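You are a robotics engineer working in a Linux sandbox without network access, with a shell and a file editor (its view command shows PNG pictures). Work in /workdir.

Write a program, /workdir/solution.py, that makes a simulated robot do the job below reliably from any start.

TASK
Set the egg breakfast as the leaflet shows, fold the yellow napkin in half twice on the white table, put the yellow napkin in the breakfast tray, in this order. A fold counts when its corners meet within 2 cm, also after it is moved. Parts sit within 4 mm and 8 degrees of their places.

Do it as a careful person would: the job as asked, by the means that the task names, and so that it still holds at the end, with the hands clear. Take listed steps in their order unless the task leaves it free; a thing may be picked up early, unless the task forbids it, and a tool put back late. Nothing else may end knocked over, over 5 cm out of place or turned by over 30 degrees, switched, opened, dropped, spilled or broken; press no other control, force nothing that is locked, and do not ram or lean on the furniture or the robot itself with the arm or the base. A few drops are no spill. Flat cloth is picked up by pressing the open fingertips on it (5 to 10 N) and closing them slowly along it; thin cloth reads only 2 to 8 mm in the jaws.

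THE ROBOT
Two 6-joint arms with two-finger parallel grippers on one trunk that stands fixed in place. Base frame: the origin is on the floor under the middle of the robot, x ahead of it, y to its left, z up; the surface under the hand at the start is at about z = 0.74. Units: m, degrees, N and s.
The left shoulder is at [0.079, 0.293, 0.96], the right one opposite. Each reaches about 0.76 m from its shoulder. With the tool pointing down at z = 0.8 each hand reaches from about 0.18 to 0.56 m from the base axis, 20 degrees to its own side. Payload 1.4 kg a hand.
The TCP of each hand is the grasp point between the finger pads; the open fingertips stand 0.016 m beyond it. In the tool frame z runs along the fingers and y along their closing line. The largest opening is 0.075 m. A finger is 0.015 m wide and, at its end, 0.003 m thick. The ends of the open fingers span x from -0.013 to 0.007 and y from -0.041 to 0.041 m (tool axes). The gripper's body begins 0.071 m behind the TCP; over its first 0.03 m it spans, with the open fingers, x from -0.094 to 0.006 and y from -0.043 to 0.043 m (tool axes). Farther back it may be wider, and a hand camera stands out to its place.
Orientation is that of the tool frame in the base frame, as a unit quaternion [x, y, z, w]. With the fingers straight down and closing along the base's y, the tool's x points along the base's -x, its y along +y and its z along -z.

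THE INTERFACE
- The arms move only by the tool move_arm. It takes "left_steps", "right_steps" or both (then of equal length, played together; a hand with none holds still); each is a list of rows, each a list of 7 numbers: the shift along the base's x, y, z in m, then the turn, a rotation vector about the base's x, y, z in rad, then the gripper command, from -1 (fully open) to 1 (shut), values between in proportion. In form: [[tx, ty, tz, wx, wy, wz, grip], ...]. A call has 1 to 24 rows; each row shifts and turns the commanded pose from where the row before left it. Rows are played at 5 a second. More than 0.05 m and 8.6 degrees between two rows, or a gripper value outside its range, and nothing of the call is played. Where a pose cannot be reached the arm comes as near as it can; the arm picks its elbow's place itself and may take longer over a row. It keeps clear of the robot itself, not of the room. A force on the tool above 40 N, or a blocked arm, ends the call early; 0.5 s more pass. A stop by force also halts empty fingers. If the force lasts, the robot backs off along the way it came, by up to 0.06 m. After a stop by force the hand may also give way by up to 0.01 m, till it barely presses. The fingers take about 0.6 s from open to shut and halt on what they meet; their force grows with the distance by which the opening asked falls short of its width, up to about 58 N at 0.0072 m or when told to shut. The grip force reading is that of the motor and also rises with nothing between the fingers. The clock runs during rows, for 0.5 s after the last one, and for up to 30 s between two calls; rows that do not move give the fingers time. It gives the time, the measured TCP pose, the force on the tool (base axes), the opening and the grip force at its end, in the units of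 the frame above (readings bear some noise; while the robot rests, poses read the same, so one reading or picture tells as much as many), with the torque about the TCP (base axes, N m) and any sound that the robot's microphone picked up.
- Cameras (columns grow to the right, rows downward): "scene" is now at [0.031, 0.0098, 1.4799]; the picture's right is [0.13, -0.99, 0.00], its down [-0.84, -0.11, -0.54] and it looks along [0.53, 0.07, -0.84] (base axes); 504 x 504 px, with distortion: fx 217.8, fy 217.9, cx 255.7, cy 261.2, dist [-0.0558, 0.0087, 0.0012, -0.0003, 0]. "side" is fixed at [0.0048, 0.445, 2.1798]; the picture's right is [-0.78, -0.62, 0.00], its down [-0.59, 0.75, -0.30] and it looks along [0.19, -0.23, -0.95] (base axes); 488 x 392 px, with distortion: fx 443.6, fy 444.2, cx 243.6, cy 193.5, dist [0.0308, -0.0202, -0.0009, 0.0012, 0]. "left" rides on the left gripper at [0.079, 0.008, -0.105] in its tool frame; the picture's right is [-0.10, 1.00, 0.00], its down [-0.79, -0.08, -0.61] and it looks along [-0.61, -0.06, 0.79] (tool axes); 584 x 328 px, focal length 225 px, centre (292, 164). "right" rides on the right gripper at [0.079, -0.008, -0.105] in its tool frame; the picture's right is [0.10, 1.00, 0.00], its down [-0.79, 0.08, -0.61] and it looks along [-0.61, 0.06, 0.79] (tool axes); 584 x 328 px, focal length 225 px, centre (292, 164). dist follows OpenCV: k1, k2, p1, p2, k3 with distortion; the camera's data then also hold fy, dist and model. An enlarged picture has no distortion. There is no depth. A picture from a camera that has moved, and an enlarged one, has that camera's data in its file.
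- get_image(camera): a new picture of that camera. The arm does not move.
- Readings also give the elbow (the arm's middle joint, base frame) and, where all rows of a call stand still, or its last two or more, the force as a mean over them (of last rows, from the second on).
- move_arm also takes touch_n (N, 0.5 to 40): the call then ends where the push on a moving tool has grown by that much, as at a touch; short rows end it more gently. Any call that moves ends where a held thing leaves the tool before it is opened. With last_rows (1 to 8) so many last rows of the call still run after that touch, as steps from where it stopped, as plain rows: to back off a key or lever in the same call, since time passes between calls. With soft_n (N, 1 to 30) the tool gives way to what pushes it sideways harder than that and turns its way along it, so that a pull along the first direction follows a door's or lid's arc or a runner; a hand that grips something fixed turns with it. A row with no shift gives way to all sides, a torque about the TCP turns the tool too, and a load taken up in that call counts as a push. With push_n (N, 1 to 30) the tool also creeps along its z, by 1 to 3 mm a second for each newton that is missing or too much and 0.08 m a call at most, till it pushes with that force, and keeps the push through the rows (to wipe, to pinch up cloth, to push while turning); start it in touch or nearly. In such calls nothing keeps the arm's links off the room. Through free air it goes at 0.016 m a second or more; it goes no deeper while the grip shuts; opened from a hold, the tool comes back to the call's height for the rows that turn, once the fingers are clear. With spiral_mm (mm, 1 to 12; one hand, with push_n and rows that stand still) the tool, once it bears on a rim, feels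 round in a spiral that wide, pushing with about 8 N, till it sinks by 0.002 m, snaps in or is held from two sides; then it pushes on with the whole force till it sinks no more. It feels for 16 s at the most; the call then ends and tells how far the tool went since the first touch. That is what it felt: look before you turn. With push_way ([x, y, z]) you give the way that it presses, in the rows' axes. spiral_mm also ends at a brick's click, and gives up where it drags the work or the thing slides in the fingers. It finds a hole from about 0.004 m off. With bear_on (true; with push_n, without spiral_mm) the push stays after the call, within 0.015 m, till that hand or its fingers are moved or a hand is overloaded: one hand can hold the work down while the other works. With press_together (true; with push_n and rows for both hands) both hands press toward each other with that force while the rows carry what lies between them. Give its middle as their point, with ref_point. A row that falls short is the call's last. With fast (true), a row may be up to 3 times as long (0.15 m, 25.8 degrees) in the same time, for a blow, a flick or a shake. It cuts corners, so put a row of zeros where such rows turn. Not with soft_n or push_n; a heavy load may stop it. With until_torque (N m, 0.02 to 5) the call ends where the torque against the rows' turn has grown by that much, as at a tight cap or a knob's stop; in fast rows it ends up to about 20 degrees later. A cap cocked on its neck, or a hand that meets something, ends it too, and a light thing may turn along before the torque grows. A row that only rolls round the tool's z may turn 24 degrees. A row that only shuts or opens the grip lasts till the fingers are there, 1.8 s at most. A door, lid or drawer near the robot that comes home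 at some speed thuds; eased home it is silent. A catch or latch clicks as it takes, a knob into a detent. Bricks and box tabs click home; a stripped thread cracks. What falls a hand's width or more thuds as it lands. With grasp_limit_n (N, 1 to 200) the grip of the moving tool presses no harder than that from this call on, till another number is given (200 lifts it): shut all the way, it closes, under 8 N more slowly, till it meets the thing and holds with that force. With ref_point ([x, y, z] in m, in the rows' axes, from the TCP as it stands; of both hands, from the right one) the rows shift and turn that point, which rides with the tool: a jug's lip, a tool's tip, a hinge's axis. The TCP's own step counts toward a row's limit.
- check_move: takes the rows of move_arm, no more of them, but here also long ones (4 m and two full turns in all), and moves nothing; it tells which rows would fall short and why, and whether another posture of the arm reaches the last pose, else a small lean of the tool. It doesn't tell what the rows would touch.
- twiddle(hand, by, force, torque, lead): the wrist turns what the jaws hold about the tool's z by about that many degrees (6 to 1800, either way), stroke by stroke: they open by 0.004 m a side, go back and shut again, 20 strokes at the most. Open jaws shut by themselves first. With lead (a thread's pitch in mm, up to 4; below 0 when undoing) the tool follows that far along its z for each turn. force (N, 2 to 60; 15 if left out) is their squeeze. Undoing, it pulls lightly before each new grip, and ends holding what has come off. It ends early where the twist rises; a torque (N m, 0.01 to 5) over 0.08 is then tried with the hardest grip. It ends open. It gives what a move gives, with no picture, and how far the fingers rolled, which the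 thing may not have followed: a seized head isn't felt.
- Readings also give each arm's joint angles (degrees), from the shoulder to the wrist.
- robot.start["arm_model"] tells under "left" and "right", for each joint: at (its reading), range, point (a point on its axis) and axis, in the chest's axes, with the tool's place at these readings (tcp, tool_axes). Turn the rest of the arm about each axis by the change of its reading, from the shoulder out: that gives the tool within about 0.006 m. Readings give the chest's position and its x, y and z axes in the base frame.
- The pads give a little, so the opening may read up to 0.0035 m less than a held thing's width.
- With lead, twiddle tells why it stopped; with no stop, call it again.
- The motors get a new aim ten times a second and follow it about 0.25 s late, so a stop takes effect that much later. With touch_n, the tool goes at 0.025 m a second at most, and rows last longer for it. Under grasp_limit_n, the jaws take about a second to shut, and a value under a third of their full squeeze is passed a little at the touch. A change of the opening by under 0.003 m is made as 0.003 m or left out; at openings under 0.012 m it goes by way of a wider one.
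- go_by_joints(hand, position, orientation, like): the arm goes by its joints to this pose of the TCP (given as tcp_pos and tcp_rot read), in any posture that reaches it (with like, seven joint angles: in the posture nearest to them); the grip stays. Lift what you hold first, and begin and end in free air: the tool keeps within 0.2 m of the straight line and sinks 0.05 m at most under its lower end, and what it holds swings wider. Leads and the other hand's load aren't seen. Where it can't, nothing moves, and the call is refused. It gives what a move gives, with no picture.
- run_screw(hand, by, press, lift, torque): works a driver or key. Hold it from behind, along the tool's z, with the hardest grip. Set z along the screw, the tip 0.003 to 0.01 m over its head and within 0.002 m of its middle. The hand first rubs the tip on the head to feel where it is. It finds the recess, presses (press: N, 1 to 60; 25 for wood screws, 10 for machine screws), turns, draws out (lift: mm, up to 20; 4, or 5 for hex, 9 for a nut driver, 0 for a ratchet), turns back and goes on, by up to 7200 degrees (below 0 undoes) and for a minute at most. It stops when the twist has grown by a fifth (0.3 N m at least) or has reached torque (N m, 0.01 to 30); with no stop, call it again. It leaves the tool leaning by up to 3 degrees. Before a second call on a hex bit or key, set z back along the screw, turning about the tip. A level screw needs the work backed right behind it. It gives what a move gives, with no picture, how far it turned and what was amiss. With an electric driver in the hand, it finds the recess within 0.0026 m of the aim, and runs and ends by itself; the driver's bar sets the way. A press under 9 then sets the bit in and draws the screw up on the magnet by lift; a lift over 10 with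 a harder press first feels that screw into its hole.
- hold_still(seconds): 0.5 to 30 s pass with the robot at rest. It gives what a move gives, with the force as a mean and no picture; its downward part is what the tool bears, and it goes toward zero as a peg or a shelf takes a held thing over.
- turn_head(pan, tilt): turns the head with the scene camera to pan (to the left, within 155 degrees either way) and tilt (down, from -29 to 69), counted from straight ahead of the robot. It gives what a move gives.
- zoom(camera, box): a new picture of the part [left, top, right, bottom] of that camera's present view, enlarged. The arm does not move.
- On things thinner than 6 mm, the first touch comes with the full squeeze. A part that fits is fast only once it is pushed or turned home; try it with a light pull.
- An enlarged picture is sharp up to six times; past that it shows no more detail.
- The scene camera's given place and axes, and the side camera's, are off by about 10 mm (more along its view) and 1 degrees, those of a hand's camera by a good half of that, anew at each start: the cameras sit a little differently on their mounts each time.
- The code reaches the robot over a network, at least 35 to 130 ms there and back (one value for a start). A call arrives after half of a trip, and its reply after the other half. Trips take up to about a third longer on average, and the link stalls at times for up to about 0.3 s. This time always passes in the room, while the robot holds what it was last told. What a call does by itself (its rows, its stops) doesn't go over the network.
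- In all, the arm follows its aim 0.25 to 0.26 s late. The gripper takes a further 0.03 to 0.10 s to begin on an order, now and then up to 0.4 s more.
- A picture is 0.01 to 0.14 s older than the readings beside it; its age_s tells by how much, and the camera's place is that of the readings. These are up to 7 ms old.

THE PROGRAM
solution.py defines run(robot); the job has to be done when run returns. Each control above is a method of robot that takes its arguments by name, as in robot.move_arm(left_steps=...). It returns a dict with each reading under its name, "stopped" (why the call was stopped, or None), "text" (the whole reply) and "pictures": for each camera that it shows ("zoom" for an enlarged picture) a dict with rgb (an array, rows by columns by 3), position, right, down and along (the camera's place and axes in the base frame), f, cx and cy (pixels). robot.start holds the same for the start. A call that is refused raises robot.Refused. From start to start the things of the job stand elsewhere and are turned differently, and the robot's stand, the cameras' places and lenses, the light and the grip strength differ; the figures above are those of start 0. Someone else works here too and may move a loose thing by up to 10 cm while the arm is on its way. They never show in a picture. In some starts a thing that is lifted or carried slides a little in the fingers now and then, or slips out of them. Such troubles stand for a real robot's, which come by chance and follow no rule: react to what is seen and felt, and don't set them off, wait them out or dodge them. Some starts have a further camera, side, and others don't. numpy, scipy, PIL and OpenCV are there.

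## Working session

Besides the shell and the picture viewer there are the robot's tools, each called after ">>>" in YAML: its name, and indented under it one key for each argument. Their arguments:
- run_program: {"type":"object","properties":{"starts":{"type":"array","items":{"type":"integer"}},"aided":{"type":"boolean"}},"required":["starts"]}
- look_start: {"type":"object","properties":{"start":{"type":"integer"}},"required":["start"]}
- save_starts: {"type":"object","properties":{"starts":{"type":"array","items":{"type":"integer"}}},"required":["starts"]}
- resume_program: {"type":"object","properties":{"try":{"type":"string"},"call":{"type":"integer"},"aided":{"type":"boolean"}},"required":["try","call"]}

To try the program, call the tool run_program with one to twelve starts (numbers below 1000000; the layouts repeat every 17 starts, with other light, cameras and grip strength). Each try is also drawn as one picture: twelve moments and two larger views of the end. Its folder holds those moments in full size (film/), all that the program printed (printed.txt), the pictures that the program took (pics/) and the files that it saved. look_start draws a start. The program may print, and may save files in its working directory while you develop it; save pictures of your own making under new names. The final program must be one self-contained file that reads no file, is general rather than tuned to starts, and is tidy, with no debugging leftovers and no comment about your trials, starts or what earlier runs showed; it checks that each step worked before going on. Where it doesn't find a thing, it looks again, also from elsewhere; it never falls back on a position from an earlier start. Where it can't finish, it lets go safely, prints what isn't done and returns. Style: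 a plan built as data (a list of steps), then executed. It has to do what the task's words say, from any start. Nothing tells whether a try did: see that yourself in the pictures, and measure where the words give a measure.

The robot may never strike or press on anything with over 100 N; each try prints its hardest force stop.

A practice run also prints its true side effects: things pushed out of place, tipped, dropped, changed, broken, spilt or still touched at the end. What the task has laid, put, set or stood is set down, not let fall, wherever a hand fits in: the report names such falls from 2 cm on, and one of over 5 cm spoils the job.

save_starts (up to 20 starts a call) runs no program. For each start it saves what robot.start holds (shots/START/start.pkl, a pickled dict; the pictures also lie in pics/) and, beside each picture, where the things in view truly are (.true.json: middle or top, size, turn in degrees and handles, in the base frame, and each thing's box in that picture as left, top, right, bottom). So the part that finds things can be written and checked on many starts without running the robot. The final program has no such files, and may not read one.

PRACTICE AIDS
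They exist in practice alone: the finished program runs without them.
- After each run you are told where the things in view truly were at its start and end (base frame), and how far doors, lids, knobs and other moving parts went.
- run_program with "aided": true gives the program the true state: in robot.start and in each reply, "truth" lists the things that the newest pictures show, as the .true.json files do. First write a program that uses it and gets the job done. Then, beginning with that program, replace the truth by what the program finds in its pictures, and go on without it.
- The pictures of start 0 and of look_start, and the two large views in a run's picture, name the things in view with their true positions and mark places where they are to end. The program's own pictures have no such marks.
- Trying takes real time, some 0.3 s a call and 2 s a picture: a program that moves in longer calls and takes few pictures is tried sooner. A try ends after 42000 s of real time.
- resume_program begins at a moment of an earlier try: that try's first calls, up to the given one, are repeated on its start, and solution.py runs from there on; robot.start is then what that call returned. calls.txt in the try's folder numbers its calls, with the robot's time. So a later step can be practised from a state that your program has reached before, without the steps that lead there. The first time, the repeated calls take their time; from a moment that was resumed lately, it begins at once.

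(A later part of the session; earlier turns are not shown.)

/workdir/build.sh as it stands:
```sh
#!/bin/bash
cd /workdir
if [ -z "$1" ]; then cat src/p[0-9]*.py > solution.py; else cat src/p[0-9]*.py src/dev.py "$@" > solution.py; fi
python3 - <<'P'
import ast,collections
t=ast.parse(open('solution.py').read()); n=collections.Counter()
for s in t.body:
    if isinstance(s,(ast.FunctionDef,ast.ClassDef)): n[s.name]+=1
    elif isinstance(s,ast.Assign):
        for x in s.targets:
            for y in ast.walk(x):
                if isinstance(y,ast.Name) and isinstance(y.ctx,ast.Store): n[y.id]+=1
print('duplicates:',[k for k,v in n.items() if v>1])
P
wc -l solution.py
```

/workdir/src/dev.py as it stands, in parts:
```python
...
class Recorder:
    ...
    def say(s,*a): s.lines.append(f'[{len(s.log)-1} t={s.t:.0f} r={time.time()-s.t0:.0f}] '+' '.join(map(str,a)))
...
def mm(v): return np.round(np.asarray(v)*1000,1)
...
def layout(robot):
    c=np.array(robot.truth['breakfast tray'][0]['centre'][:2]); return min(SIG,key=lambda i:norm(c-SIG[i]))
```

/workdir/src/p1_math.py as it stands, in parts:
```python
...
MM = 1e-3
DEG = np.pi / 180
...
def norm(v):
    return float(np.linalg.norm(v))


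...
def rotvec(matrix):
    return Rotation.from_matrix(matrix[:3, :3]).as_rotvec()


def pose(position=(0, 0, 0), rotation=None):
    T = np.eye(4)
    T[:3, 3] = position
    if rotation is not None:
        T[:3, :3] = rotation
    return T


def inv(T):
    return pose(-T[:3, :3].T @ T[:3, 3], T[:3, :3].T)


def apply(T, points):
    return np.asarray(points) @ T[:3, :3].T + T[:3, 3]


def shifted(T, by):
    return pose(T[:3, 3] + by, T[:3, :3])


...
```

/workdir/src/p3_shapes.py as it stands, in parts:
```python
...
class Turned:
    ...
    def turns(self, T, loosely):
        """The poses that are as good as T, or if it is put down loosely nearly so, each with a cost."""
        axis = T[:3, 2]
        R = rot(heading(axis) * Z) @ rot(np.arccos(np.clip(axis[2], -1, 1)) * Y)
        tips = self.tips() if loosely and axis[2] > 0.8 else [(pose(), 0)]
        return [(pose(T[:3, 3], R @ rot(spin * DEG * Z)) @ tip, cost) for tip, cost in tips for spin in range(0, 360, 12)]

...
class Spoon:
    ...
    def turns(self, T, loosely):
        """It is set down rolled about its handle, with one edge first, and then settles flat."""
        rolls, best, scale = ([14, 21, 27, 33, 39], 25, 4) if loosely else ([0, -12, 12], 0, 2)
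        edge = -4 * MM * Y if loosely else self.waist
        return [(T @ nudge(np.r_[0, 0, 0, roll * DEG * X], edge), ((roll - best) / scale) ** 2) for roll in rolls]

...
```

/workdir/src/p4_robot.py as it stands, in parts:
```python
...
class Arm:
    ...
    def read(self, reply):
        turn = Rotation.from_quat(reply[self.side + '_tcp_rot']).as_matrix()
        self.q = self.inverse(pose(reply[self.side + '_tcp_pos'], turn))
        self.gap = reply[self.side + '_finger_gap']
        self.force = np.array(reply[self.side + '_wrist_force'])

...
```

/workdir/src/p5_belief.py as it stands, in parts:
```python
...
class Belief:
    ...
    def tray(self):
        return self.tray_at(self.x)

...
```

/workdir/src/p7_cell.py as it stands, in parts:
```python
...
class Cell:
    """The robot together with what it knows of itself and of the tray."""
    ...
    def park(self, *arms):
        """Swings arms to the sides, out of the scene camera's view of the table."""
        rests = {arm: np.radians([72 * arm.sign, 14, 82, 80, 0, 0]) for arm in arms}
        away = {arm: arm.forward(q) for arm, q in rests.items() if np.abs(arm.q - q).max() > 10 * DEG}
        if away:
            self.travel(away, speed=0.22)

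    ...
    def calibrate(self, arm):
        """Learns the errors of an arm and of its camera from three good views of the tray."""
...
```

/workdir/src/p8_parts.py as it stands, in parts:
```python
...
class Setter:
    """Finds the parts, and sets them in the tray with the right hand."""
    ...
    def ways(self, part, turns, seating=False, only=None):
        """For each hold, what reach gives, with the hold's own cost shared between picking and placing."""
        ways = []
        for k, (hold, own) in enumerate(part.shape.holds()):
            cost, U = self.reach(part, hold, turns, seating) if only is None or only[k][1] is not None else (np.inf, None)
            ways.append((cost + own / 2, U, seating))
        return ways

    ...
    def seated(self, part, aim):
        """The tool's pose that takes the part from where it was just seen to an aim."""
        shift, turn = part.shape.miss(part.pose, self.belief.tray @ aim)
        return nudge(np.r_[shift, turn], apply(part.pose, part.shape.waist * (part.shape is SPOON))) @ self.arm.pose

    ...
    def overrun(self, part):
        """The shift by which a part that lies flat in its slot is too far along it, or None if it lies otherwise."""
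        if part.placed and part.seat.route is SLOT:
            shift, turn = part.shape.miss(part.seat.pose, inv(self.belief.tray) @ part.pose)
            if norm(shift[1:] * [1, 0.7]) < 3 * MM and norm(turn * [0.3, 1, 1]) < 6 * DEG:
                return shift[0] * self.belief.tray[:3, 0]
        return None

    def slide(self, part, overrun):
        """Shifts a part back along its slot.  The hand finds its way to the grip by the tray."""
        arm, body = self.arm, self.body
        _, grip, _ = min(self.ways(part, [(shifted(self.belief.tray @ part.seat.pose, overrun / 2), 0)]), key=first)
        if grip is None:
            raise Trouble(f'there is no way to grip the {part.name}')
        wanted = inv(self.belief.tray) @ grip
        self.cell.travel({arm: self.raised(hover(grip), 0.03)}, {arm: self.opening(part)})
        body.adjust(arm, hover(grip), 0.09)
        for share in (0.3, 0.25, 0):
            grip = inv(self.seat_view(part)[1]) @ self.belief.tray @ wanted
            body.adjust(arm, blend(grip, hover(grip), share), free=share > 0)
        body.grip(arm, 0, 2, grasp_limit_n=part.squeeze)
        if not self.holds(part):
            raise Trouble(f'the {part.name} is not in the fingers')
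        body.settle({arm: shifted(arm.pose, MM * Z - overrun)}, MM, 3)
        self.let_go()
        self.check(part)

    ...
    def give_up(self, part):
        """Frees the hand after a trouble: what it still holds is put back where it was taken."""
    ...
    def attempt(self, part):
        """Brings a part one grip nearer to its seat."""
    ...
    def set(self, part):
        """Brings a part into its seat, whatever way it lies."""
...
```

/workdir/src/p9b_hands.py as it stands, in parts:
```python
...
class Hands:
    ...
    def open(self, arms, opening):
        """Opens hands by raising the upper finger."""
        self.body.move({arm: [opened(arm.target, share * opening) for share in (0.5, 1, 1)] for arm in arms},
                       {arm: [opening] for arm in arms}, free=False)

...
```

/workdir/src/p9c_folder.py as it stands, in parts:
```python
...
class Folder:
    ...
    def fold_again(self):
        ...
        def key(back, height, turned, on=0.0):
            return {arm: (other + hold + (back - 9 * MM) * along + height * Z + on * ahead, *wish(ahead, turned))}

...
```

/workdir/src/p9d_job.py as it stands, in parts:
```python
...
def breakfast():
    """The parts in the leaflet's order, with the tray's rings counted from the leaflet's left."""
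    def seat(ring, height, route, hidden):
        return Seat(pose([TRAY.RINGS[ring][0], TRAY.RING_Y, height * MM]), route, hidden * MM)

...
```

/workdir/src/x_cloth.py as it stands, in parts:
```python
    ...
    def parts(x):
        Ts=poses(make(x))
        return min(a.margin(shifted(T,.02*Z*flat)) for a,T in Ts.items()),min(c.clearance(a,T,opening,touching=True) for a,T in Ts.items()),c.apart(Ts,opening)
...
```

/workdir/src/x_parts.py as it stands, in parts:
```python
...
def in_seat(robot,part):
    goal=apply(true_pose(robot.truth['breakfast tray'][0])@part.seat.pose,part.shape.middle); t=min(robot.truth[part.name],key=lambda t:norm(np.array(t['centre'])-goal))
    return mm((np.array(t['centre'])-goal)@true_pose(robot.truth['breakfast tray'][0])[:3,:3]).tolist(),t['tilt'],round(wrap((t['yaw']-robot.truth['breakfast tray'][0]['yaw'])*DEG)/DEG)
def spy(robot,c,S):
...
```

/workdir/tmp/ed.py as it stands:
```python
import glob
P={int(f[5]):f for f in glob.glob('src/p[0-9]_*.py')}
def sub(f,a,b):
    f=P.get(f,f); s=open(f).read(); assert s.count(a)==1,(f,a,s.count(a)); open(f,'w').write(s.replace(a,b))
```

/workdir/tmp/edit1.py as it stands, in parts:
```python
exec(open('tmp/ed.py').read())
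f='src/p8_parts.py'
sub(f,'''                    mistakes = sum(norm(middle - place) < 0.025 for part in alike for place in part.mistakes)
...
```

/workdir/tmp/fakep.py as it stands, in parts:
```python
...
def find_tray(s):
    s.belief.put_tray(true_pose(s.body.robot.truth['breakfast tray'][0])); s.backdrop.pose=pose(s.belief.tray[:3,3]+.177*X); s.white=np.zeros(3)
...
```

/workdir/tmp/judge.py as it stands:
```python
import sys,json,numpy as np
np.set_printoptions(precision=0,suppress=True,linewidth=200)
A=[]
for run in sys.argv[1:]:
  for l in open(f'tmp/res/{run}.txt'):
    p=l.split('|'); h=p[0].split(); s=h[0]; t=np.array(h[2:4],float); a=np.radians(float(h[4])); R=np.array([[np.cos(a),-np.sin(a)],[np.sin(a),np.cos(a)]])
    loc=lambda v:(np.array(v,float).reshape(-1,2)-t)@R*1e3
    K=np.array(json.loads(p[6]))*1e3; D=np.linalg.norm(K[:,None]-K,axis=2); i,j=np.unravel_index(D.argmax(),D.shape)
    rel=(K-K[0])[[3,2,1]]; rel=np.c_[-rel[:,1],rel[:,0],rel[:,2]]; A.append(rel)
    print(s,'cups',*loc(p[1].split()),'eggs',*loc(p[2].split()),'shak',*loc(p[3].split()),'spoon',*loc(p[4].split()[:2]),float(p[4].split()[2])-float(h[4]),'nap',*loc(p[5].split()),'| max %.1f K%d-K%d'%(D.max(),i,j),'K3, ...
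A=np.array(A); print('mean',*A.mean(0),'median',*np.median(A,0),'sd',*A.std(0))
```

```bash
cd /workdir; python3 tmp/judge.py 044 | sed 's/cups.*| //' ; python3 tmp/judge.py 042 | sed 's/cups.*| //'; sed -n 546,620p src/p9c_folder.py; grep -ln "Setter" src/e*.py | tr '\n' ' '; cat src/e31.py src/e32.py
```

```text
368 max 9.0 K1-K2 K3,K2,K1: [1. 0. 2.] [ 7. -4.  3.] [1. 2. 6.]
369 max 7.7 K0-K1 K3,K2,K1: [-0.  1.  2.] [ 2. -1.  3.] [5. 5. 3.]
370 max 15.4 K0-K1 K3,K2,K1: [4. 0. 0.] [10.  0.  1.] [ 6.  9. 11.]
371 max 20.0 K1-K3 K3,K2,K1: [-5.  2.  0.] [-0.  2.  1.] [14.  8.  2.]
372 max 10.4 K0-K2 K3,K2,K1: [ 8. -2. -1.] [10.  3.  0.] [10.  2.  0.]
373 max 9.4 K1-K3 K3,K2,K1: [-2.  2.  0.] [-2. -7.  2.] [ 4. -5.  2.]
374 max 9.5 K0-K1 K3,K2,K1: [ 4. -1.  0.] [7. 0. 1.] [4. 7. 5.]
375 max 11.7 K0-K1 K3,K2,K1: [6. 5. 1.] [8. 6. 1.] [8. 6. 6.]
376 max 14.8 K0-K1 K3,K2,K1: [ 6. -3.  3.] [8. 3. 3.] [ 7. 11.  7.]
377 max 11.8 K0-K1 K3,K2,K1: [-0.  0.  1.] [5. 0. 1.] [ 6. 10.  2.]
378 max 12.9 K1-K3 K3,K2,K1: [-3.  1.  1.] [6. 0. 4.] [ 6.  3. 10.]
mean [2. 0. 1.] [6. 0. 2.] [6. 5. 5.] median [1. 0. 1.] [7. 0. 1.] [6. 6. 5.] sd [4. 2. 1.] [4. 3. 1.] [3. 4. 3.]
344 max 12.9 K0-K1 K3,K2,K1: [-2.  2.  5.] [-5.  0.  5.] [-11.   3.   6.]
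345 max 25.1 K2-K3 K3,K2,K1: [14. -9.  1.] [-8.  3.  3.] [-4.  1.  7.]
346 max 13.1 K0-K1 K3,K2,K1: [ 8. -1.  2.] [9. 2. 5.] [11.  5.  5.]
347 max 21.4 K1-K3 K3,K2,K1: [14.  8.  4.] [10.  9.  4.] [-7. 11.  1.]
348 max 13.2 K0-K1 K3,K2,K1: [4. 1. 1.] [9. 4. 1.] [12.  5.  2.]
349 max 16.9 K0-K3 K3,K2,K1: [16.  5.  2.] [ 9. 10.  1.] [ 4. 12.  2.]
350 max 17.8 K1-K2 K3,K2,K1: [7. 2. 1.] [ 11. -10.   1.] [-1.  3.  3.]
351 max 15.0 K0-K2 K3,K2,K1: [  1. -10.  -1.] [  1. -15.   0.] [  5. -10.   2.]
352 max 8.3 K0-K1 K3,K2,K1: [5. 2. 1.] [ 3. -4.  1.] [ 8. -1.  2.]
353 max 19.2 K1-K3 K3,K2,K1: [17. -3.  0.] [15.  8.  1.] [ 9. 13.  7.]
354 max 22.4 K0-K2 K3,K2,K1: [-2.  6.  3.] [ 2. 22.  4.] [ 8. 18.  6.]
355 max 22.7 K0-K2 K3,K2,K1: [2. 4. 5.] [17. -1. 15.] [-0.  8. 16.]
mean [7. 1. 2.] [6. 2. 3.] [3. 6. 5.] median [6. 2. 2.] [9. 2. 2.] [4. 5. 4.] sd [7. 5. 2.] [7. 9. 4.] [7. 7. 4.]
class Corner:
    """Loose corners of the folded napkin that lie on one another, on a floor at some height, and the hand that evens them."""
    SPAN = 28 * MM

    def __init__(self, folder, tip, inward, floor=0.0):
        self.folder, self.hands, self.cell = folder, folder.hands, folder.cell
        self.tip, self.inward, self.floor = on_table(tip, floor), inward, floor
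        self.arm, self.other = sorted(folder.body.arms, key=lambda arm: norm(arm.base - tip))

    def tidy(self, allowed=8 * MM):
        """Flattens and evens the layers with the nearer hand or, where that cannot reach or see them, with the other."""
        for _ in range(2):
            self.cell.park(self.other)
            with suppress(Trouble):
                self.smooth()
                return self.even(allowed)
            self.arm, self.other = self.other, self.arm

    def even(self, allowed):
        """Draws the top layer on for as long as it falls short of the others by more than is allowed."""
        for _ in range(4):
            shortfalls = self.shortfalls()
            hem = int(shortfalls[1][0] > shortfalls[0][0])
            if shortfalls[hem][0] < allowed:
                return
            self.draw_on(hem, *shortfalls[hem])

    def look(self):
        outline = self.folder.outline(self.arm, self.floor + 2 * MM)
        self.tip = outline.corner(self.tip, [rot(turn * DEG * Z) @ -self.inward for turn in (45, -45)], 0.045)
        return outline

    def shortfalls(self):
        return self.look().shortfalls(self.tip, self.inward)

    def hover(self, point, wish, leeway, opening=0.0):
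        """Brings the hand over a point, and returns its pose there on the floor."""
        arm, needs = self.arm, dict(opening=opening, room=4 * MM)
        T = self.hands.posture(arm, on_table(point, self.floor), wish, leeway, [0.06 * Z], **needs)
        if self.hands.crowding(arm, T, **needs) > 4 or norm(rotvec(wish.T @ T[:3, :3]) / np.radians(leeway)) > 2.5:
            raise Trouble("the napkin's corner is out of reach")
        above = {arm: shifted(T, 0.06 * Z)}
        self.cell.travel(above, {arm: opening})
        self.folder.body.settle(above, 12 * MM, 1)
        return T

    def smooth(self):
        """Strokes the layers flat, from within."""
        arm = self.arm
        T = self.hover(self.tip + 0.03 * self.inward, pointing(heading(self.tip - arm.base)), (12, 12, 60))
        self.look()
        T = held_at(self.tip + 0.016 * self.inward + MM * Z, T[:3, :3], END)
        self.folder.body.move(through({arm: [arm.target, shifted(T, 0.035 * self.inward + 0.03 * Z), shifted(T, 0.012 * Z)]}, 0.06), free=False)
        try:
            self.hands.touch(arm, T, Z, fingertips(T)[2], 3)
        finally:
            self.hands.rise(arm, 0.09)

    def across(self, way):
        """The tool's rotation that points down and closes along a way."""
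        return max((pointing(heading(side * np.cross(Z, way))) for side in (1, -1)), key=lambda R: R[:, 0] @ (self.arm.base - self.tip))

    def draw_on(self, hem, lack, spot, way):
        """Draws the top layer towards a hem with one fingertip, while the other pins the layers that show there."""
        arm, opening = self.arm, min(lack, 0.02) + self.SPAN
        T = self.hover(spot + (opening / 2 + 4.5 * MM) * way, rot(3 * DEG * np.cross(way, Z)) @ self.across(way), (3, 8, 8), opening)
        again, seen, _ = self.shortfalls()[hem]
        if again > lack / 2:
            travel = min((lack + again) / 2, 0.018) + 3 * MM
            openings = np.linspace(opening, opening - travel, 1 + round(travel / 0.005))[1:]
            try:
                self.hands.press(arm, shifted(T, flat(seen - spot)), 6)
                self.folder.body.play({arm: [arm.aim] * (len(openings) + 3)}, {arm: openings})
            finally:
                self.hands.rise(arm)
src/e21.py src/e22.py src/e23.py src/e29.py def rel_side(s):
    arm=s.arms[1]; H=s.hands; H.open([arm],10*MM); back=-unit(flat(arm.target[:3,2])); out=-s.left
    room=np.clip((s.corners[arm][1]-s.folder.tray_side+.018)/.04,.5,1)
    H.draw({arm:[.011*back+.021*room*out+.003*Z,.025*back+.037*room*out+.009*Z,.045*back+.042*room*out+.022*Z,.05*back+.042*room*out+.06*Z]})
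def rel_steep(s):
    arm=s.arms[1]; H=s.hands; tip=fingertips(arm.target)
    H.glide([{arm:(on_table(tip,.008),rot(s.yaw*Z)@rot(60*DEG*Y)@slanted(s.skew,0),(8,3,15))}],.07,rest=1)
    H.open([arm],18*MM); out=-unit(flat(arm.target[:3,2]))
    H.draw({arm:[.02*out+.002*Z,.04*out+.008*Z,.05*out+.02*Z,.052*out+.06*Z]})
def rel_pin(s):
    L,arm=s.arms; H=s.hands; c=s.folder.cell
    H.open([L],18*MM); out=-unit(flat(L.target[:3,2])); H.draw({L:[.034*out+.008*Z,.048*out+.016*Z,.052*out+.06*Z]})
    T=H.posture(L,on_table(fingertips(arm.target)+.06*s.ahead,4*MM),slanted(-85,55,0),(20,20,40),[.06*Z])
    c.travel({L:shifted(T,.06*Z)},{L:0}); H.press(L,T,5); s.say('pinned',I(fingertips(L.pose)-fingertips(T)),I(corners(H.body.robot)-TABLE*Z))
    H.open([arm],6*MM); back=-unit(flat(arm.target[:3,2])); out=-s.left
    room=np.clip((s.corners[arm][1]-s.folder.tray_side+.018)/.04,.5,1)
    H.draw({arm:[.014*back+.014*room*out+.002*Z,.03*back+.029*room*out+.008*Z,.048*back+.036*room*out+.02*Z,.052*back+.036*room*out+.06*Z]})
    s.say('before rise',I(corners(H.body.robot)-TABLE*Z)); H.rise(L); c.park(L)
@recorded
def run(robot):
    c,F,shots=start_cloth(robot); L,R=c.body.arms; F.free(); virtual(c); F.find_edges(); st={}
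    corner,other=F.take(F.bring,SHEET)[2:]; other=F.corner(None,other,(-X,-Y),.08)
    along,hold=unit(corner-other),flat(fingertips(L.pose)-corner); inset,tail=-hold@along,hold@np.cross(along,Z)
    first_=int(corners(robot)[0,0]*1e3)%2; Drape.say=staticmethod(robot.say)
    for k in range(4):
        name,f=(('side',rel_side),('steep',rel_steep))[(k+first_)%2] if k<3 else ('pin',rel_pin)
        def release(s):
            robot.say('HELD',k,name,I(corners(robot)-TABLE*Z),I(fingertips(R.pose)-TABLE*Z),I(s.corners[R]-TABLE*Z)); f(s); robot.say('FREE',k,name,I(corners(robot)-TABLE*Z))
            C=Corner(F,s.corners[R],unit(s.ahead+s.left)); C.arm=R if k<3 else L; st['tip']=C.tip
            if k==3: c.park(R)
            try:
                C.hover(C.tip+.03*C.inward,pointing(heading(C.tip-C.arm.base),12*DEG*(k<3)),(15,20,60)); C.look(.045); st['tip']=C.tip
                robot.say('SEEN',k,I([x[0] for x in C.shortfalls()]),I(C.tip-s.corners[R]),I(corners(robot)-TABLE*Z))
            except Trouble as e: robot.say('UNSEEN',e)
            c.park(C.arm); shots('done %d'%k)
        Drape.release=release
        F.raise_hem(other,inset); insets={L:inset,R:F.straddle(other)}; Drape(F,insets,tail).fold(); other=st['tip']
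@recorded
def run(robot):
    c=Cell(robot); L,R=c.body.arms; c.find_tray(); H=Hands(c); c.left=.45
    for y in (.05,.12):
        TR=held_at(np.array([.39,y,.755]),rot(31*DEG*Y)@slanted(-3,0),END)
        for d in ([.05,0],[.07,0],[.09,0]):
            for yaw,pitch in ((-30,90),(-45,60),(-70,55),(-90,55)):
                T=H.posture(L,np.array([.39+d[0],y+d[1],.744]),slanted(yaw,pitch,0),(20,20,40),[.06*Z],others={R:TR})
                robot.say(y,d,yaw,pitch,'J',round(H.crowding(L,T,others={R:TR})),'apart',round(c.apart({L:T,R:TR},.004)*1e3),'z',T[:3,2].round(2),'x',T[:3,0].round(2))
```

```bash
cd /workdir; cat > tmp/edit2.py <<'P'
exec(open('tmp/ed.py').read())
sub('src/p9c_folder.py','''(back - 9 * MM) * along + height * Z + on * ahead,''','''(back - 9 * MM) * along + height * Z + (on - 3 * MM) * ahead,''')
P
python3 tmp/edit2.py; cat src/e21.py | head -30; cat src/dev.py | head -60
```

```text
@recorded
def run(robot):
    c=Cell(robot); L,R=c.body.arms; J=job(); S=Setter(c,[p for p,s in J]); spy(robot,c,S); b=c.belief
    c.park(L,R); c.find_tray(); T=true_pose(robot.truth['breakfast tray'][0]); robot.say('tray',mm(motion(b.tray@inv(T),T[:3,3])))
    x,y=b.tray[:2,3]; b.look(None,box(x+.2,x+.3,y-.27,y+.27,TABLE,TABLE+.26))
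    robot.say('calib',c.calibrate(R,VIEWS),'tray',mm(motion(b.tray@inv(T),T[:3,3])))
    def survey():
        S.label='survey'; S.withdraw(); S.survey(); bad=[]
        for p in S.parts:
            e=None if p.pose is None else norm(np.array(nearest_truth(robot,p)['centre'])-p.middle)
            if e is None or e>.02:
                ts=robot.truth[p.name]; t=max(ts,key=lambda t:min([norm(np.array(t['centre'])-q.middle) for q in S.parts if q is not p and q.pose is not None])); bad.append((p.name,e and round(e*1e3)))
                p.pose=pose(np.array(t['centre'])-p.shape.middle,rot(t['yaw']*DEG*Z)); p.doubt=spread(3*MM,2*DEG)
        robot.say('survey',[(round(p.score,2),int(1e3*norm(np.array(nearest_truth(robot,p)['centre'])-p.middle)),int(tilt_of(p.pose)),'S'*bool(p.seat)) for p in S.parts],'WRONG' if bad else '',bad or '')
    survey()
    for part,seat in J:
        for attempt in range(3):
            try:
                robot.say('==',part.name); part.seat=None; s,T=S.pick(part,seat); robot.say('picked gap',mm(R.gap),'tilt',round(tilt_of(R.pose@pose(rotation=rot(np.pi*X)))),'q',(R.q/DEG).round().tolist(),'place q',(R.joints(T)/DEG).round().tolist(),'via' if s is not seat else '')
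                S.place(part,s,T)
            except Trouble as e:
                robot.say('TROUBLE',e)
                if R.load or R.opening==0: S.let_go(part)
                part.pose=None
            survey(); t=nearest_truth(robot,part); robot.say('RESULT',part.name,S.sits(part,seat),mm(apply(inv(true_pose(robot.truth['breakfast tray'][0])),t['centre'])-apply(seat.pose,part.shape.middle)).tolist(),t['tilt'],round(t['yaw']-robot.truth['breakfast tray'][0]['yaw']),'tray',robot.truth['breakfast tray'][0]['centre'][:2])
            if S.sits(part,seat) or (part.seat is seat and attempt>0): break

# ---- development only
import pickle, time, traceback, base64, zlib
np.set_printoptions(precision=2,suppress=True,linewidth=220,legacy='1.25')
def strip(r):
    return {a:(b if a!='pictures' else {c:{x:y for x,y in d.items() if x!='rgb'} for c,d in b.items()}) for a,b in r.items() if a!='text'}
class Recorder:
    def __init__(s,robot):
        s.robot=robot; s.start=robot.start; s.Refused=robot.Refused; s.log=[('start',{},strip(robot.start))]; s.truth={}; s.lines=[]; s.t=0; s.t0=time.time(); s.note(robot.start)
    def note(s,r):
        s.t=r.get('t',s.t)
        if 'truth' in r:
            s.seen=r['truth']
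            for n in {t['name'] for t in r['truth']}: s.truth[n]=[t for t in r['truth'] if t['name']==n]
    def __getattr__(s,name):
        def call(**k):
            r=getattr(s.robot,name)(**k); s.log.append((name,k,dict(strip(r),text=r.get('text','')[:3000]))); s.note(r)
            odd=[l for l in r.get('text','').split('\n') if l.strip() and not l.startswith(('t:','left_','right_','chest','head','truth','picture','zoom','scene','stops so far')) and 'joints allow' not in l]
            if odd and name not in ('zoom','get_image'): s.say('!!',name,' | '.join(odd)[:160])
            return r
        return call
    def say(s,*a): s.lines.append(f'[{len(s.log)-1} t={s.t:.0f} r={time.time()-s.t0:.0f}] '+' '.join(map(str,a)))
def recorded(fn):
    def run(robot):
        rec=Recorder(robot)
        try: fn(rec)
        except Trouble as e: rec.say("ENDED",e); print("ended:",e)
        except Exception: rec.say(traceback.format_exc()); print(traceback.format_exc()[-300:])
        finally: pickle.dump(rec.log,open('log.pkl','wb')); pickle.dump(rec.__dict__.get('data'),open('data.pkl','wb')); open('log.txt','w').write('\n'.join(rec.lines)+'\n')
    return run
def mm(v): return np.round(np.asarray(v)*1000,1)
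def true_pose(t): return pose([t['centre'][0],t['centre'][1],TABLE],rot(t['yaw']*DEG*Z))
SIG={0: [0.46, -0.02], 1: [0.444, -0.028], 2: [0.522, -0.155], 3: [0.502, -0.083], 4: [0.393, -0.063], 5: [0.479, -0.115], 6: [0.467, -0.162], 7: [0.455, -0.119], 8: [0.491, -0.028], 9: [0.526, -0.123], 10: [0.525, -0.217], 11: [0.406, -0.057], 12: [0.461, -0.113], 13: [0.41, -0.108], 14: [0.477, -0.071], 15: [0.404, -0.137], 16: [0.495, -0.242]}
def layout(robot):
    c=np.array(robot.truth['breakfast tray'][0]['centre'][:2]); return min(SIG,key=lambda i:norm(c-SIG[i]))
```

```bash
cd /workdir; cat > src/e33.py <<'P'
@recorded
def run(robot):
    c=Cell(robot); S=Setter(c,breakfast()); L,R=c.body.arms; c.park(L,R); c.find_tray()
    for p in S.parts[:6]: p.pose=c.belief.tray@p.seat.pose; p.placed=p.sits=True
    part=S.parts[6]; S.set(part); robot.say('set',part.sits)
    for off in (7,-8):
        part.pose=c.belief.tray@part.seat.pose@pose([off*MM,0,0]); part.sits=False
        o=S.overrun(part); g=c.body.grip; lg=S.let_go; at=[]
        def grip(*a,**k): at.append(apply(inv(c.belief.tray),apply(R.pose,11.5*MM*Z))); return g(*a,**k)
        def let_go(): at.append(apply(inv(c.belief.tray),apply(R.pose,11.5*MM*Z))); return lg()
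        c.body.grip=grip; S.let_go=let_go
        S.attempt(part); robot.say('slide',off,mm(o),*map(mm,at),part.sits); c.body.grip=g; S.let_go=lg
P
time (for i in 0 2 4 5 9 10 11 16; do (mkdir -p tmp/w$i/tmp; cd tmp/w$i; ln -sfn /workdir/src src; ln -sfn /workdir/shots shots; N=420 python3 /workdir/tmp/fakep.py src/e33.py $i > out.txt 2>&1) & done; wait); cat tmp/w*/out.txt
```

```text
0 [27 t=39 r=14] set True
[49 t=65 r=21] slide 7 [-0.7 -7.   0. ] [ 2.5 78.7 18.9] [-4.5 78.7 19.9] True
[71 t=91 r=27] slide -8 [ 0.8  8.  -0. ] [-5.  78.7 18.9] [ 3.  78.7 19.9] True

ended: there is no way to grip the wooden egg spoon
10 [26 t=33 r=14] set True
[26 t=33 r=14] ENDED there is no way to grip the wooden egg spoon

11 [28 t=42 r=13] set True
[49 t=65 r=20] slide 7 [ 0.1 -7.   0. ] [ 2.5 78.8 18.5] [-4.5 78.8 19.5] True
[71 t=92 r=26] slide -8 [-0.1  8.  -0. ] [-5.1 78.9 19.1] [ 2.9 78.9 20.1] True

16 [26 t=32 r=15] set True
[48 t=58 r=20] slide 7 [-0.2 -7.   0. ] [ 2.6 78.8 18.9] [-4.5 78.7 19.7] True
[68 t=79 r=27] slide -8 [ 0.3  8.  -0. ] [-3.  78.8 18.5] [ 5.  78.7 19.5] True

ended: there is no way to grip the wooden egg spoon
2 [26 t=34 r=13] set True
[26 t=34 r=13] ENDED there is no way to grip the wooden egg spoon

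4 [28 t=39 r=13] set True
[50 t=64 r=21] slide 7 [-0.2 -7.   0. ] [ 2.5 78.8 18.5] [-4.5 78.8 19.5] True
[72 t=90 r=27] slide -8 [ 0.3  8.  -0. ] [-5.1 78.9 19. ] [ 3.  78.8 20. ] True

5 [28 t=40 r=15] set True
[49 t=64 r=21] slide 7 [ 0. -7.  0.] [ 2.5 78.8 18.9] [-4.5 78.7 19.9] True
[70 t=89 r=27] slide -8 [-0.  8. -0.] [-5.  78.8 18.9] [ 3.  78.7 19.9] True

ended: there is no way to grip the wooden egg spoon
9 [28 t=40 r=14] set True
[28 t=40 r=15] ENDED there is no way to grip the wooden egg spoon

real	0m29.148s
user	0m56.690s
sys	0m0.626s
```

```bash
cd /workdir; cat > tmp/edit3.py <<'P'
exec(open('tmp/ed.py').read())
sub('src/p8_parts.py','''        arm, body = self.arm, self.body
        _, grip, _ = min(self.ways(part, [(shifted(self.belief.tray @ part.seat.pose, overrun / 2), 0)]), key=first)
''','''        arm, body, midway = self.arm, self.body, shifted(self.belief.tray @ part.seat.pose, overrun / 2)
        rolled = [(T, 10 + norm(rotvec(T @ inv(midway))) / DEG) for T, _ in part.shape.turns(midway, True)]
        _, grip, _ = min(self.ways(part, part.shape.turns(midway, False) + rolled), key=first)
''')
P
python3 tmp/edit3.py
sed -i "s/at.append(apply(inv(c.belief.tray),apply(R.pose,11.5\*MM\*Z))); return g/at.append(apply(inv(c.belief.tray),apply(R.pose,11.5*MM*Z))); at.append((inv(c.belief.tray)@R.pose)[:3,2]\/10); return g/" src/e33.py
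time (for i in 0 1 2 3 5 6 8 9 10 16; do (mkdir -p tmp/w$i/tmp; cd tmp/w$i; ln -sfn /workdir/src src; ln -sfn /workdir/shots shots; N=420 python3 /workdir/tmp/fakep.py src/e33.py $i > out.txt 2>&1) & done; wait); for i in 0 1 2 3 5 6 8 9 10 16; do cat tmp/w$i/out.txt; done
```

```text
0 [27 t=39 r=17] set True
[49 t=65 r=31] slide 7 [-0.7 -7.   0. ] [ 2.5 78.7 18.9] [-40.7  -0.  -91.3] [-4.5 78.7 19.9] True
[71 t=91 r=47] slide -8 [ 0.8  8.  -0. ] [-5.  78.7 18.9] [-40.7  -0.  -91.3] [ 3.  78.7 19.9] True

1 [27 t=38 r=18] set True
[49 t=65 r=33] slide 7 [-0.6 -7.   0. ] [ 2.6 78.7 18.8] [-40.7  -0.1 -91.3] [-4.4 78.6 19.8] True
[71 t=91 r=47] slide -8 [ 0.7  8.  -0. ] [-4.9 78.7 18.9] [-40.7  -0.  -91.3] [ 3.1 78.7 19.9] True

2 [26 t=34 r=19] set True
[47 t=59 r=35] slide 7 [ 0.7 -7.   0. ] [ 2.4 78.  19.4] [  0.   24.2 -97. ] [-4.6 78.  20.4] True
[67 t=80 r=49] slide -8 [-0.8  8.  -0. ] [-3.  78.1 19.4] [ -0.   24.2 -97. ] [ 5.  78.  20.4] True

3 [28 t=41 r=19] set True
[49 t=66 r=35] slide 7 [ 1.  -6.9  0. ] [ 2.8 78.1 19.6] [-20.8  23.7 -94.9] [-4.2 78.1 20.6] True
[69 t=88 r=49] slide -8 [-1.1  7.9 -0. ] [-3.  78.1 19.4] [  0.   24.2 -97. ] [ 5.  78.1 20.4] True

5 [28 t=40 r=18] set True
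[49 t=64 r=32] slide 7 [ 0. -7.  0.] [ 2.5 78.8 18.9] [-40.7  -0.  -91.3] [-4.5 78.7 19.9] True
[70 t=89 r=47] slide -8 [-0.  8. -0.] [-5.  78.8 18.9] [-40.7  -0.  -91.3] [ 3.  78.7 19.9] True

6 [26 t=33 r=20] set True
[48 t=61 r=34] slide 7 [ 0.1 -7.   0. ] [ 2.5 78.8 18.7] [-20.8  -0.  -97.8] [-4.5 78.8 19.7] True
[68 t=82 r=49] slide -8 [-0.1  8.  -0. ] [-3.  78.8 18.5] [   0.   -0. -100.] [ 5.  78.8 19.5] True

8 [28 t=42 r=17] set True
[49 t=67 r=32] slide 7 [-0.4 -7.   0. ] [ 2.5 77.9 19.8] [-40.7  22.1 -88.6] [-4.5 77.9 20.8] True
[70 t=93 r=47] slide -8 [ 0.4  8.  -0. ] [-5.  77.9 19.8] [-40.7  22.1 -88.6] [ 3.  77.9 20.8] True

9 [28 t=40 r=18] set True
[49 t=64 r=33] slide 7 [-0.2 -7.   0. ] [ 2.7 78.1 19.6] [-20.8  23.6 -94.9] [-4.3 78.1 20.6] True
[71 t=92 r=49] slide -8 [ 0.3  8.  -0. ] [-5.  77.9 19.8] [-40.7  22.1 -88.6] [ 3.  77.9 20.8] True

10 [26 t=33 r=19] set True
[48 t=61 r=34] slide 7 [-0.4 -7.   0. ] [ 2.4 78.  19.4] [  0.   24.2 -97. ] [-4.6 78.  20.4] True
[68 t=82 r=49] slide -8 [ 0.4  8.  -0. ] [-3.3 78.  19.4] [  0.   24.2 -97. ] [ 4.8 78.  20.4] True

16 [26 t=32 r=18] set True
[48 t=58 r=31] slide 7 [-0.2 -7.   0. ] [ 2.6 78.8 18.9] [-40.7  -0.  -91.4] [-4.5 78.7 19.7] True
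[68 t=79 r=46] slide -8 [ 0.3  8.  -0. ] [-3.  78.8 18.5] [   0.   -0. -100.] [ 5.  78.7 19.5] True

real	0m51.986s
user	1m41.093s
sys	0m0.949s
```

```bash
cd /workdir; cat > src/e34.py <<'P'
@recorded
def run(robot):
    c=Cell(robot); parts=breakfast(); part=parts[6]; S=Setter(c,parts); L,R=c.body.arms; c.find_tray(); spy(robot,c,S)
    robot.say('calib',c.calibrate(R))
    off=(7,-7)[layout(robot)%2==0]*MM; seated=S.seated
    S.seated=lambda p,aim: seated(p,shifted(aim,off*X))
    try: S.attempt(part)
    except Trouble as e: S.give_up(part); print('first',e); return
    S.seated=seated; out=[in_seat(robot,part)]
    for k in range(2):
        if part.sits: break
        o=S.overrun(part); robot.say('overrun',None if o is None else mm(o))
        try: S.attempt(part)
        except Trouble as e: S.give_up(part); out.append(str(e))
        out.append((o is not None,part.sits,in_seat(robot,part)))
    print(round(off*1e3),out)
P
./build.sh src/x_parts.py src/e34.py; python3 tmp/fakep.py src/e34.py 5 | tail -5
```

```text
duplicates: ['run']
3025 solution.py
5    insert 0.0 high 0.0 [233.0, -213.8, -2.5] 0 -1
[34 t=53 r=3]   judge wooden 0.0 [0.0, 0.0, 0.0, 0.0, 0.0, 0.0] [233.0, -213.8, -2.5] 0 -1
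[34 t=53 r=3]   check [0.9] T0.90 err[-233.0, 213.8, 2.5] tilt 0/0 
[34 t=53 r=3] RESULT wooden egg spoon True [233.0, -213.8, -2.5] 0 -1 tray [0.479, -0.115]
```

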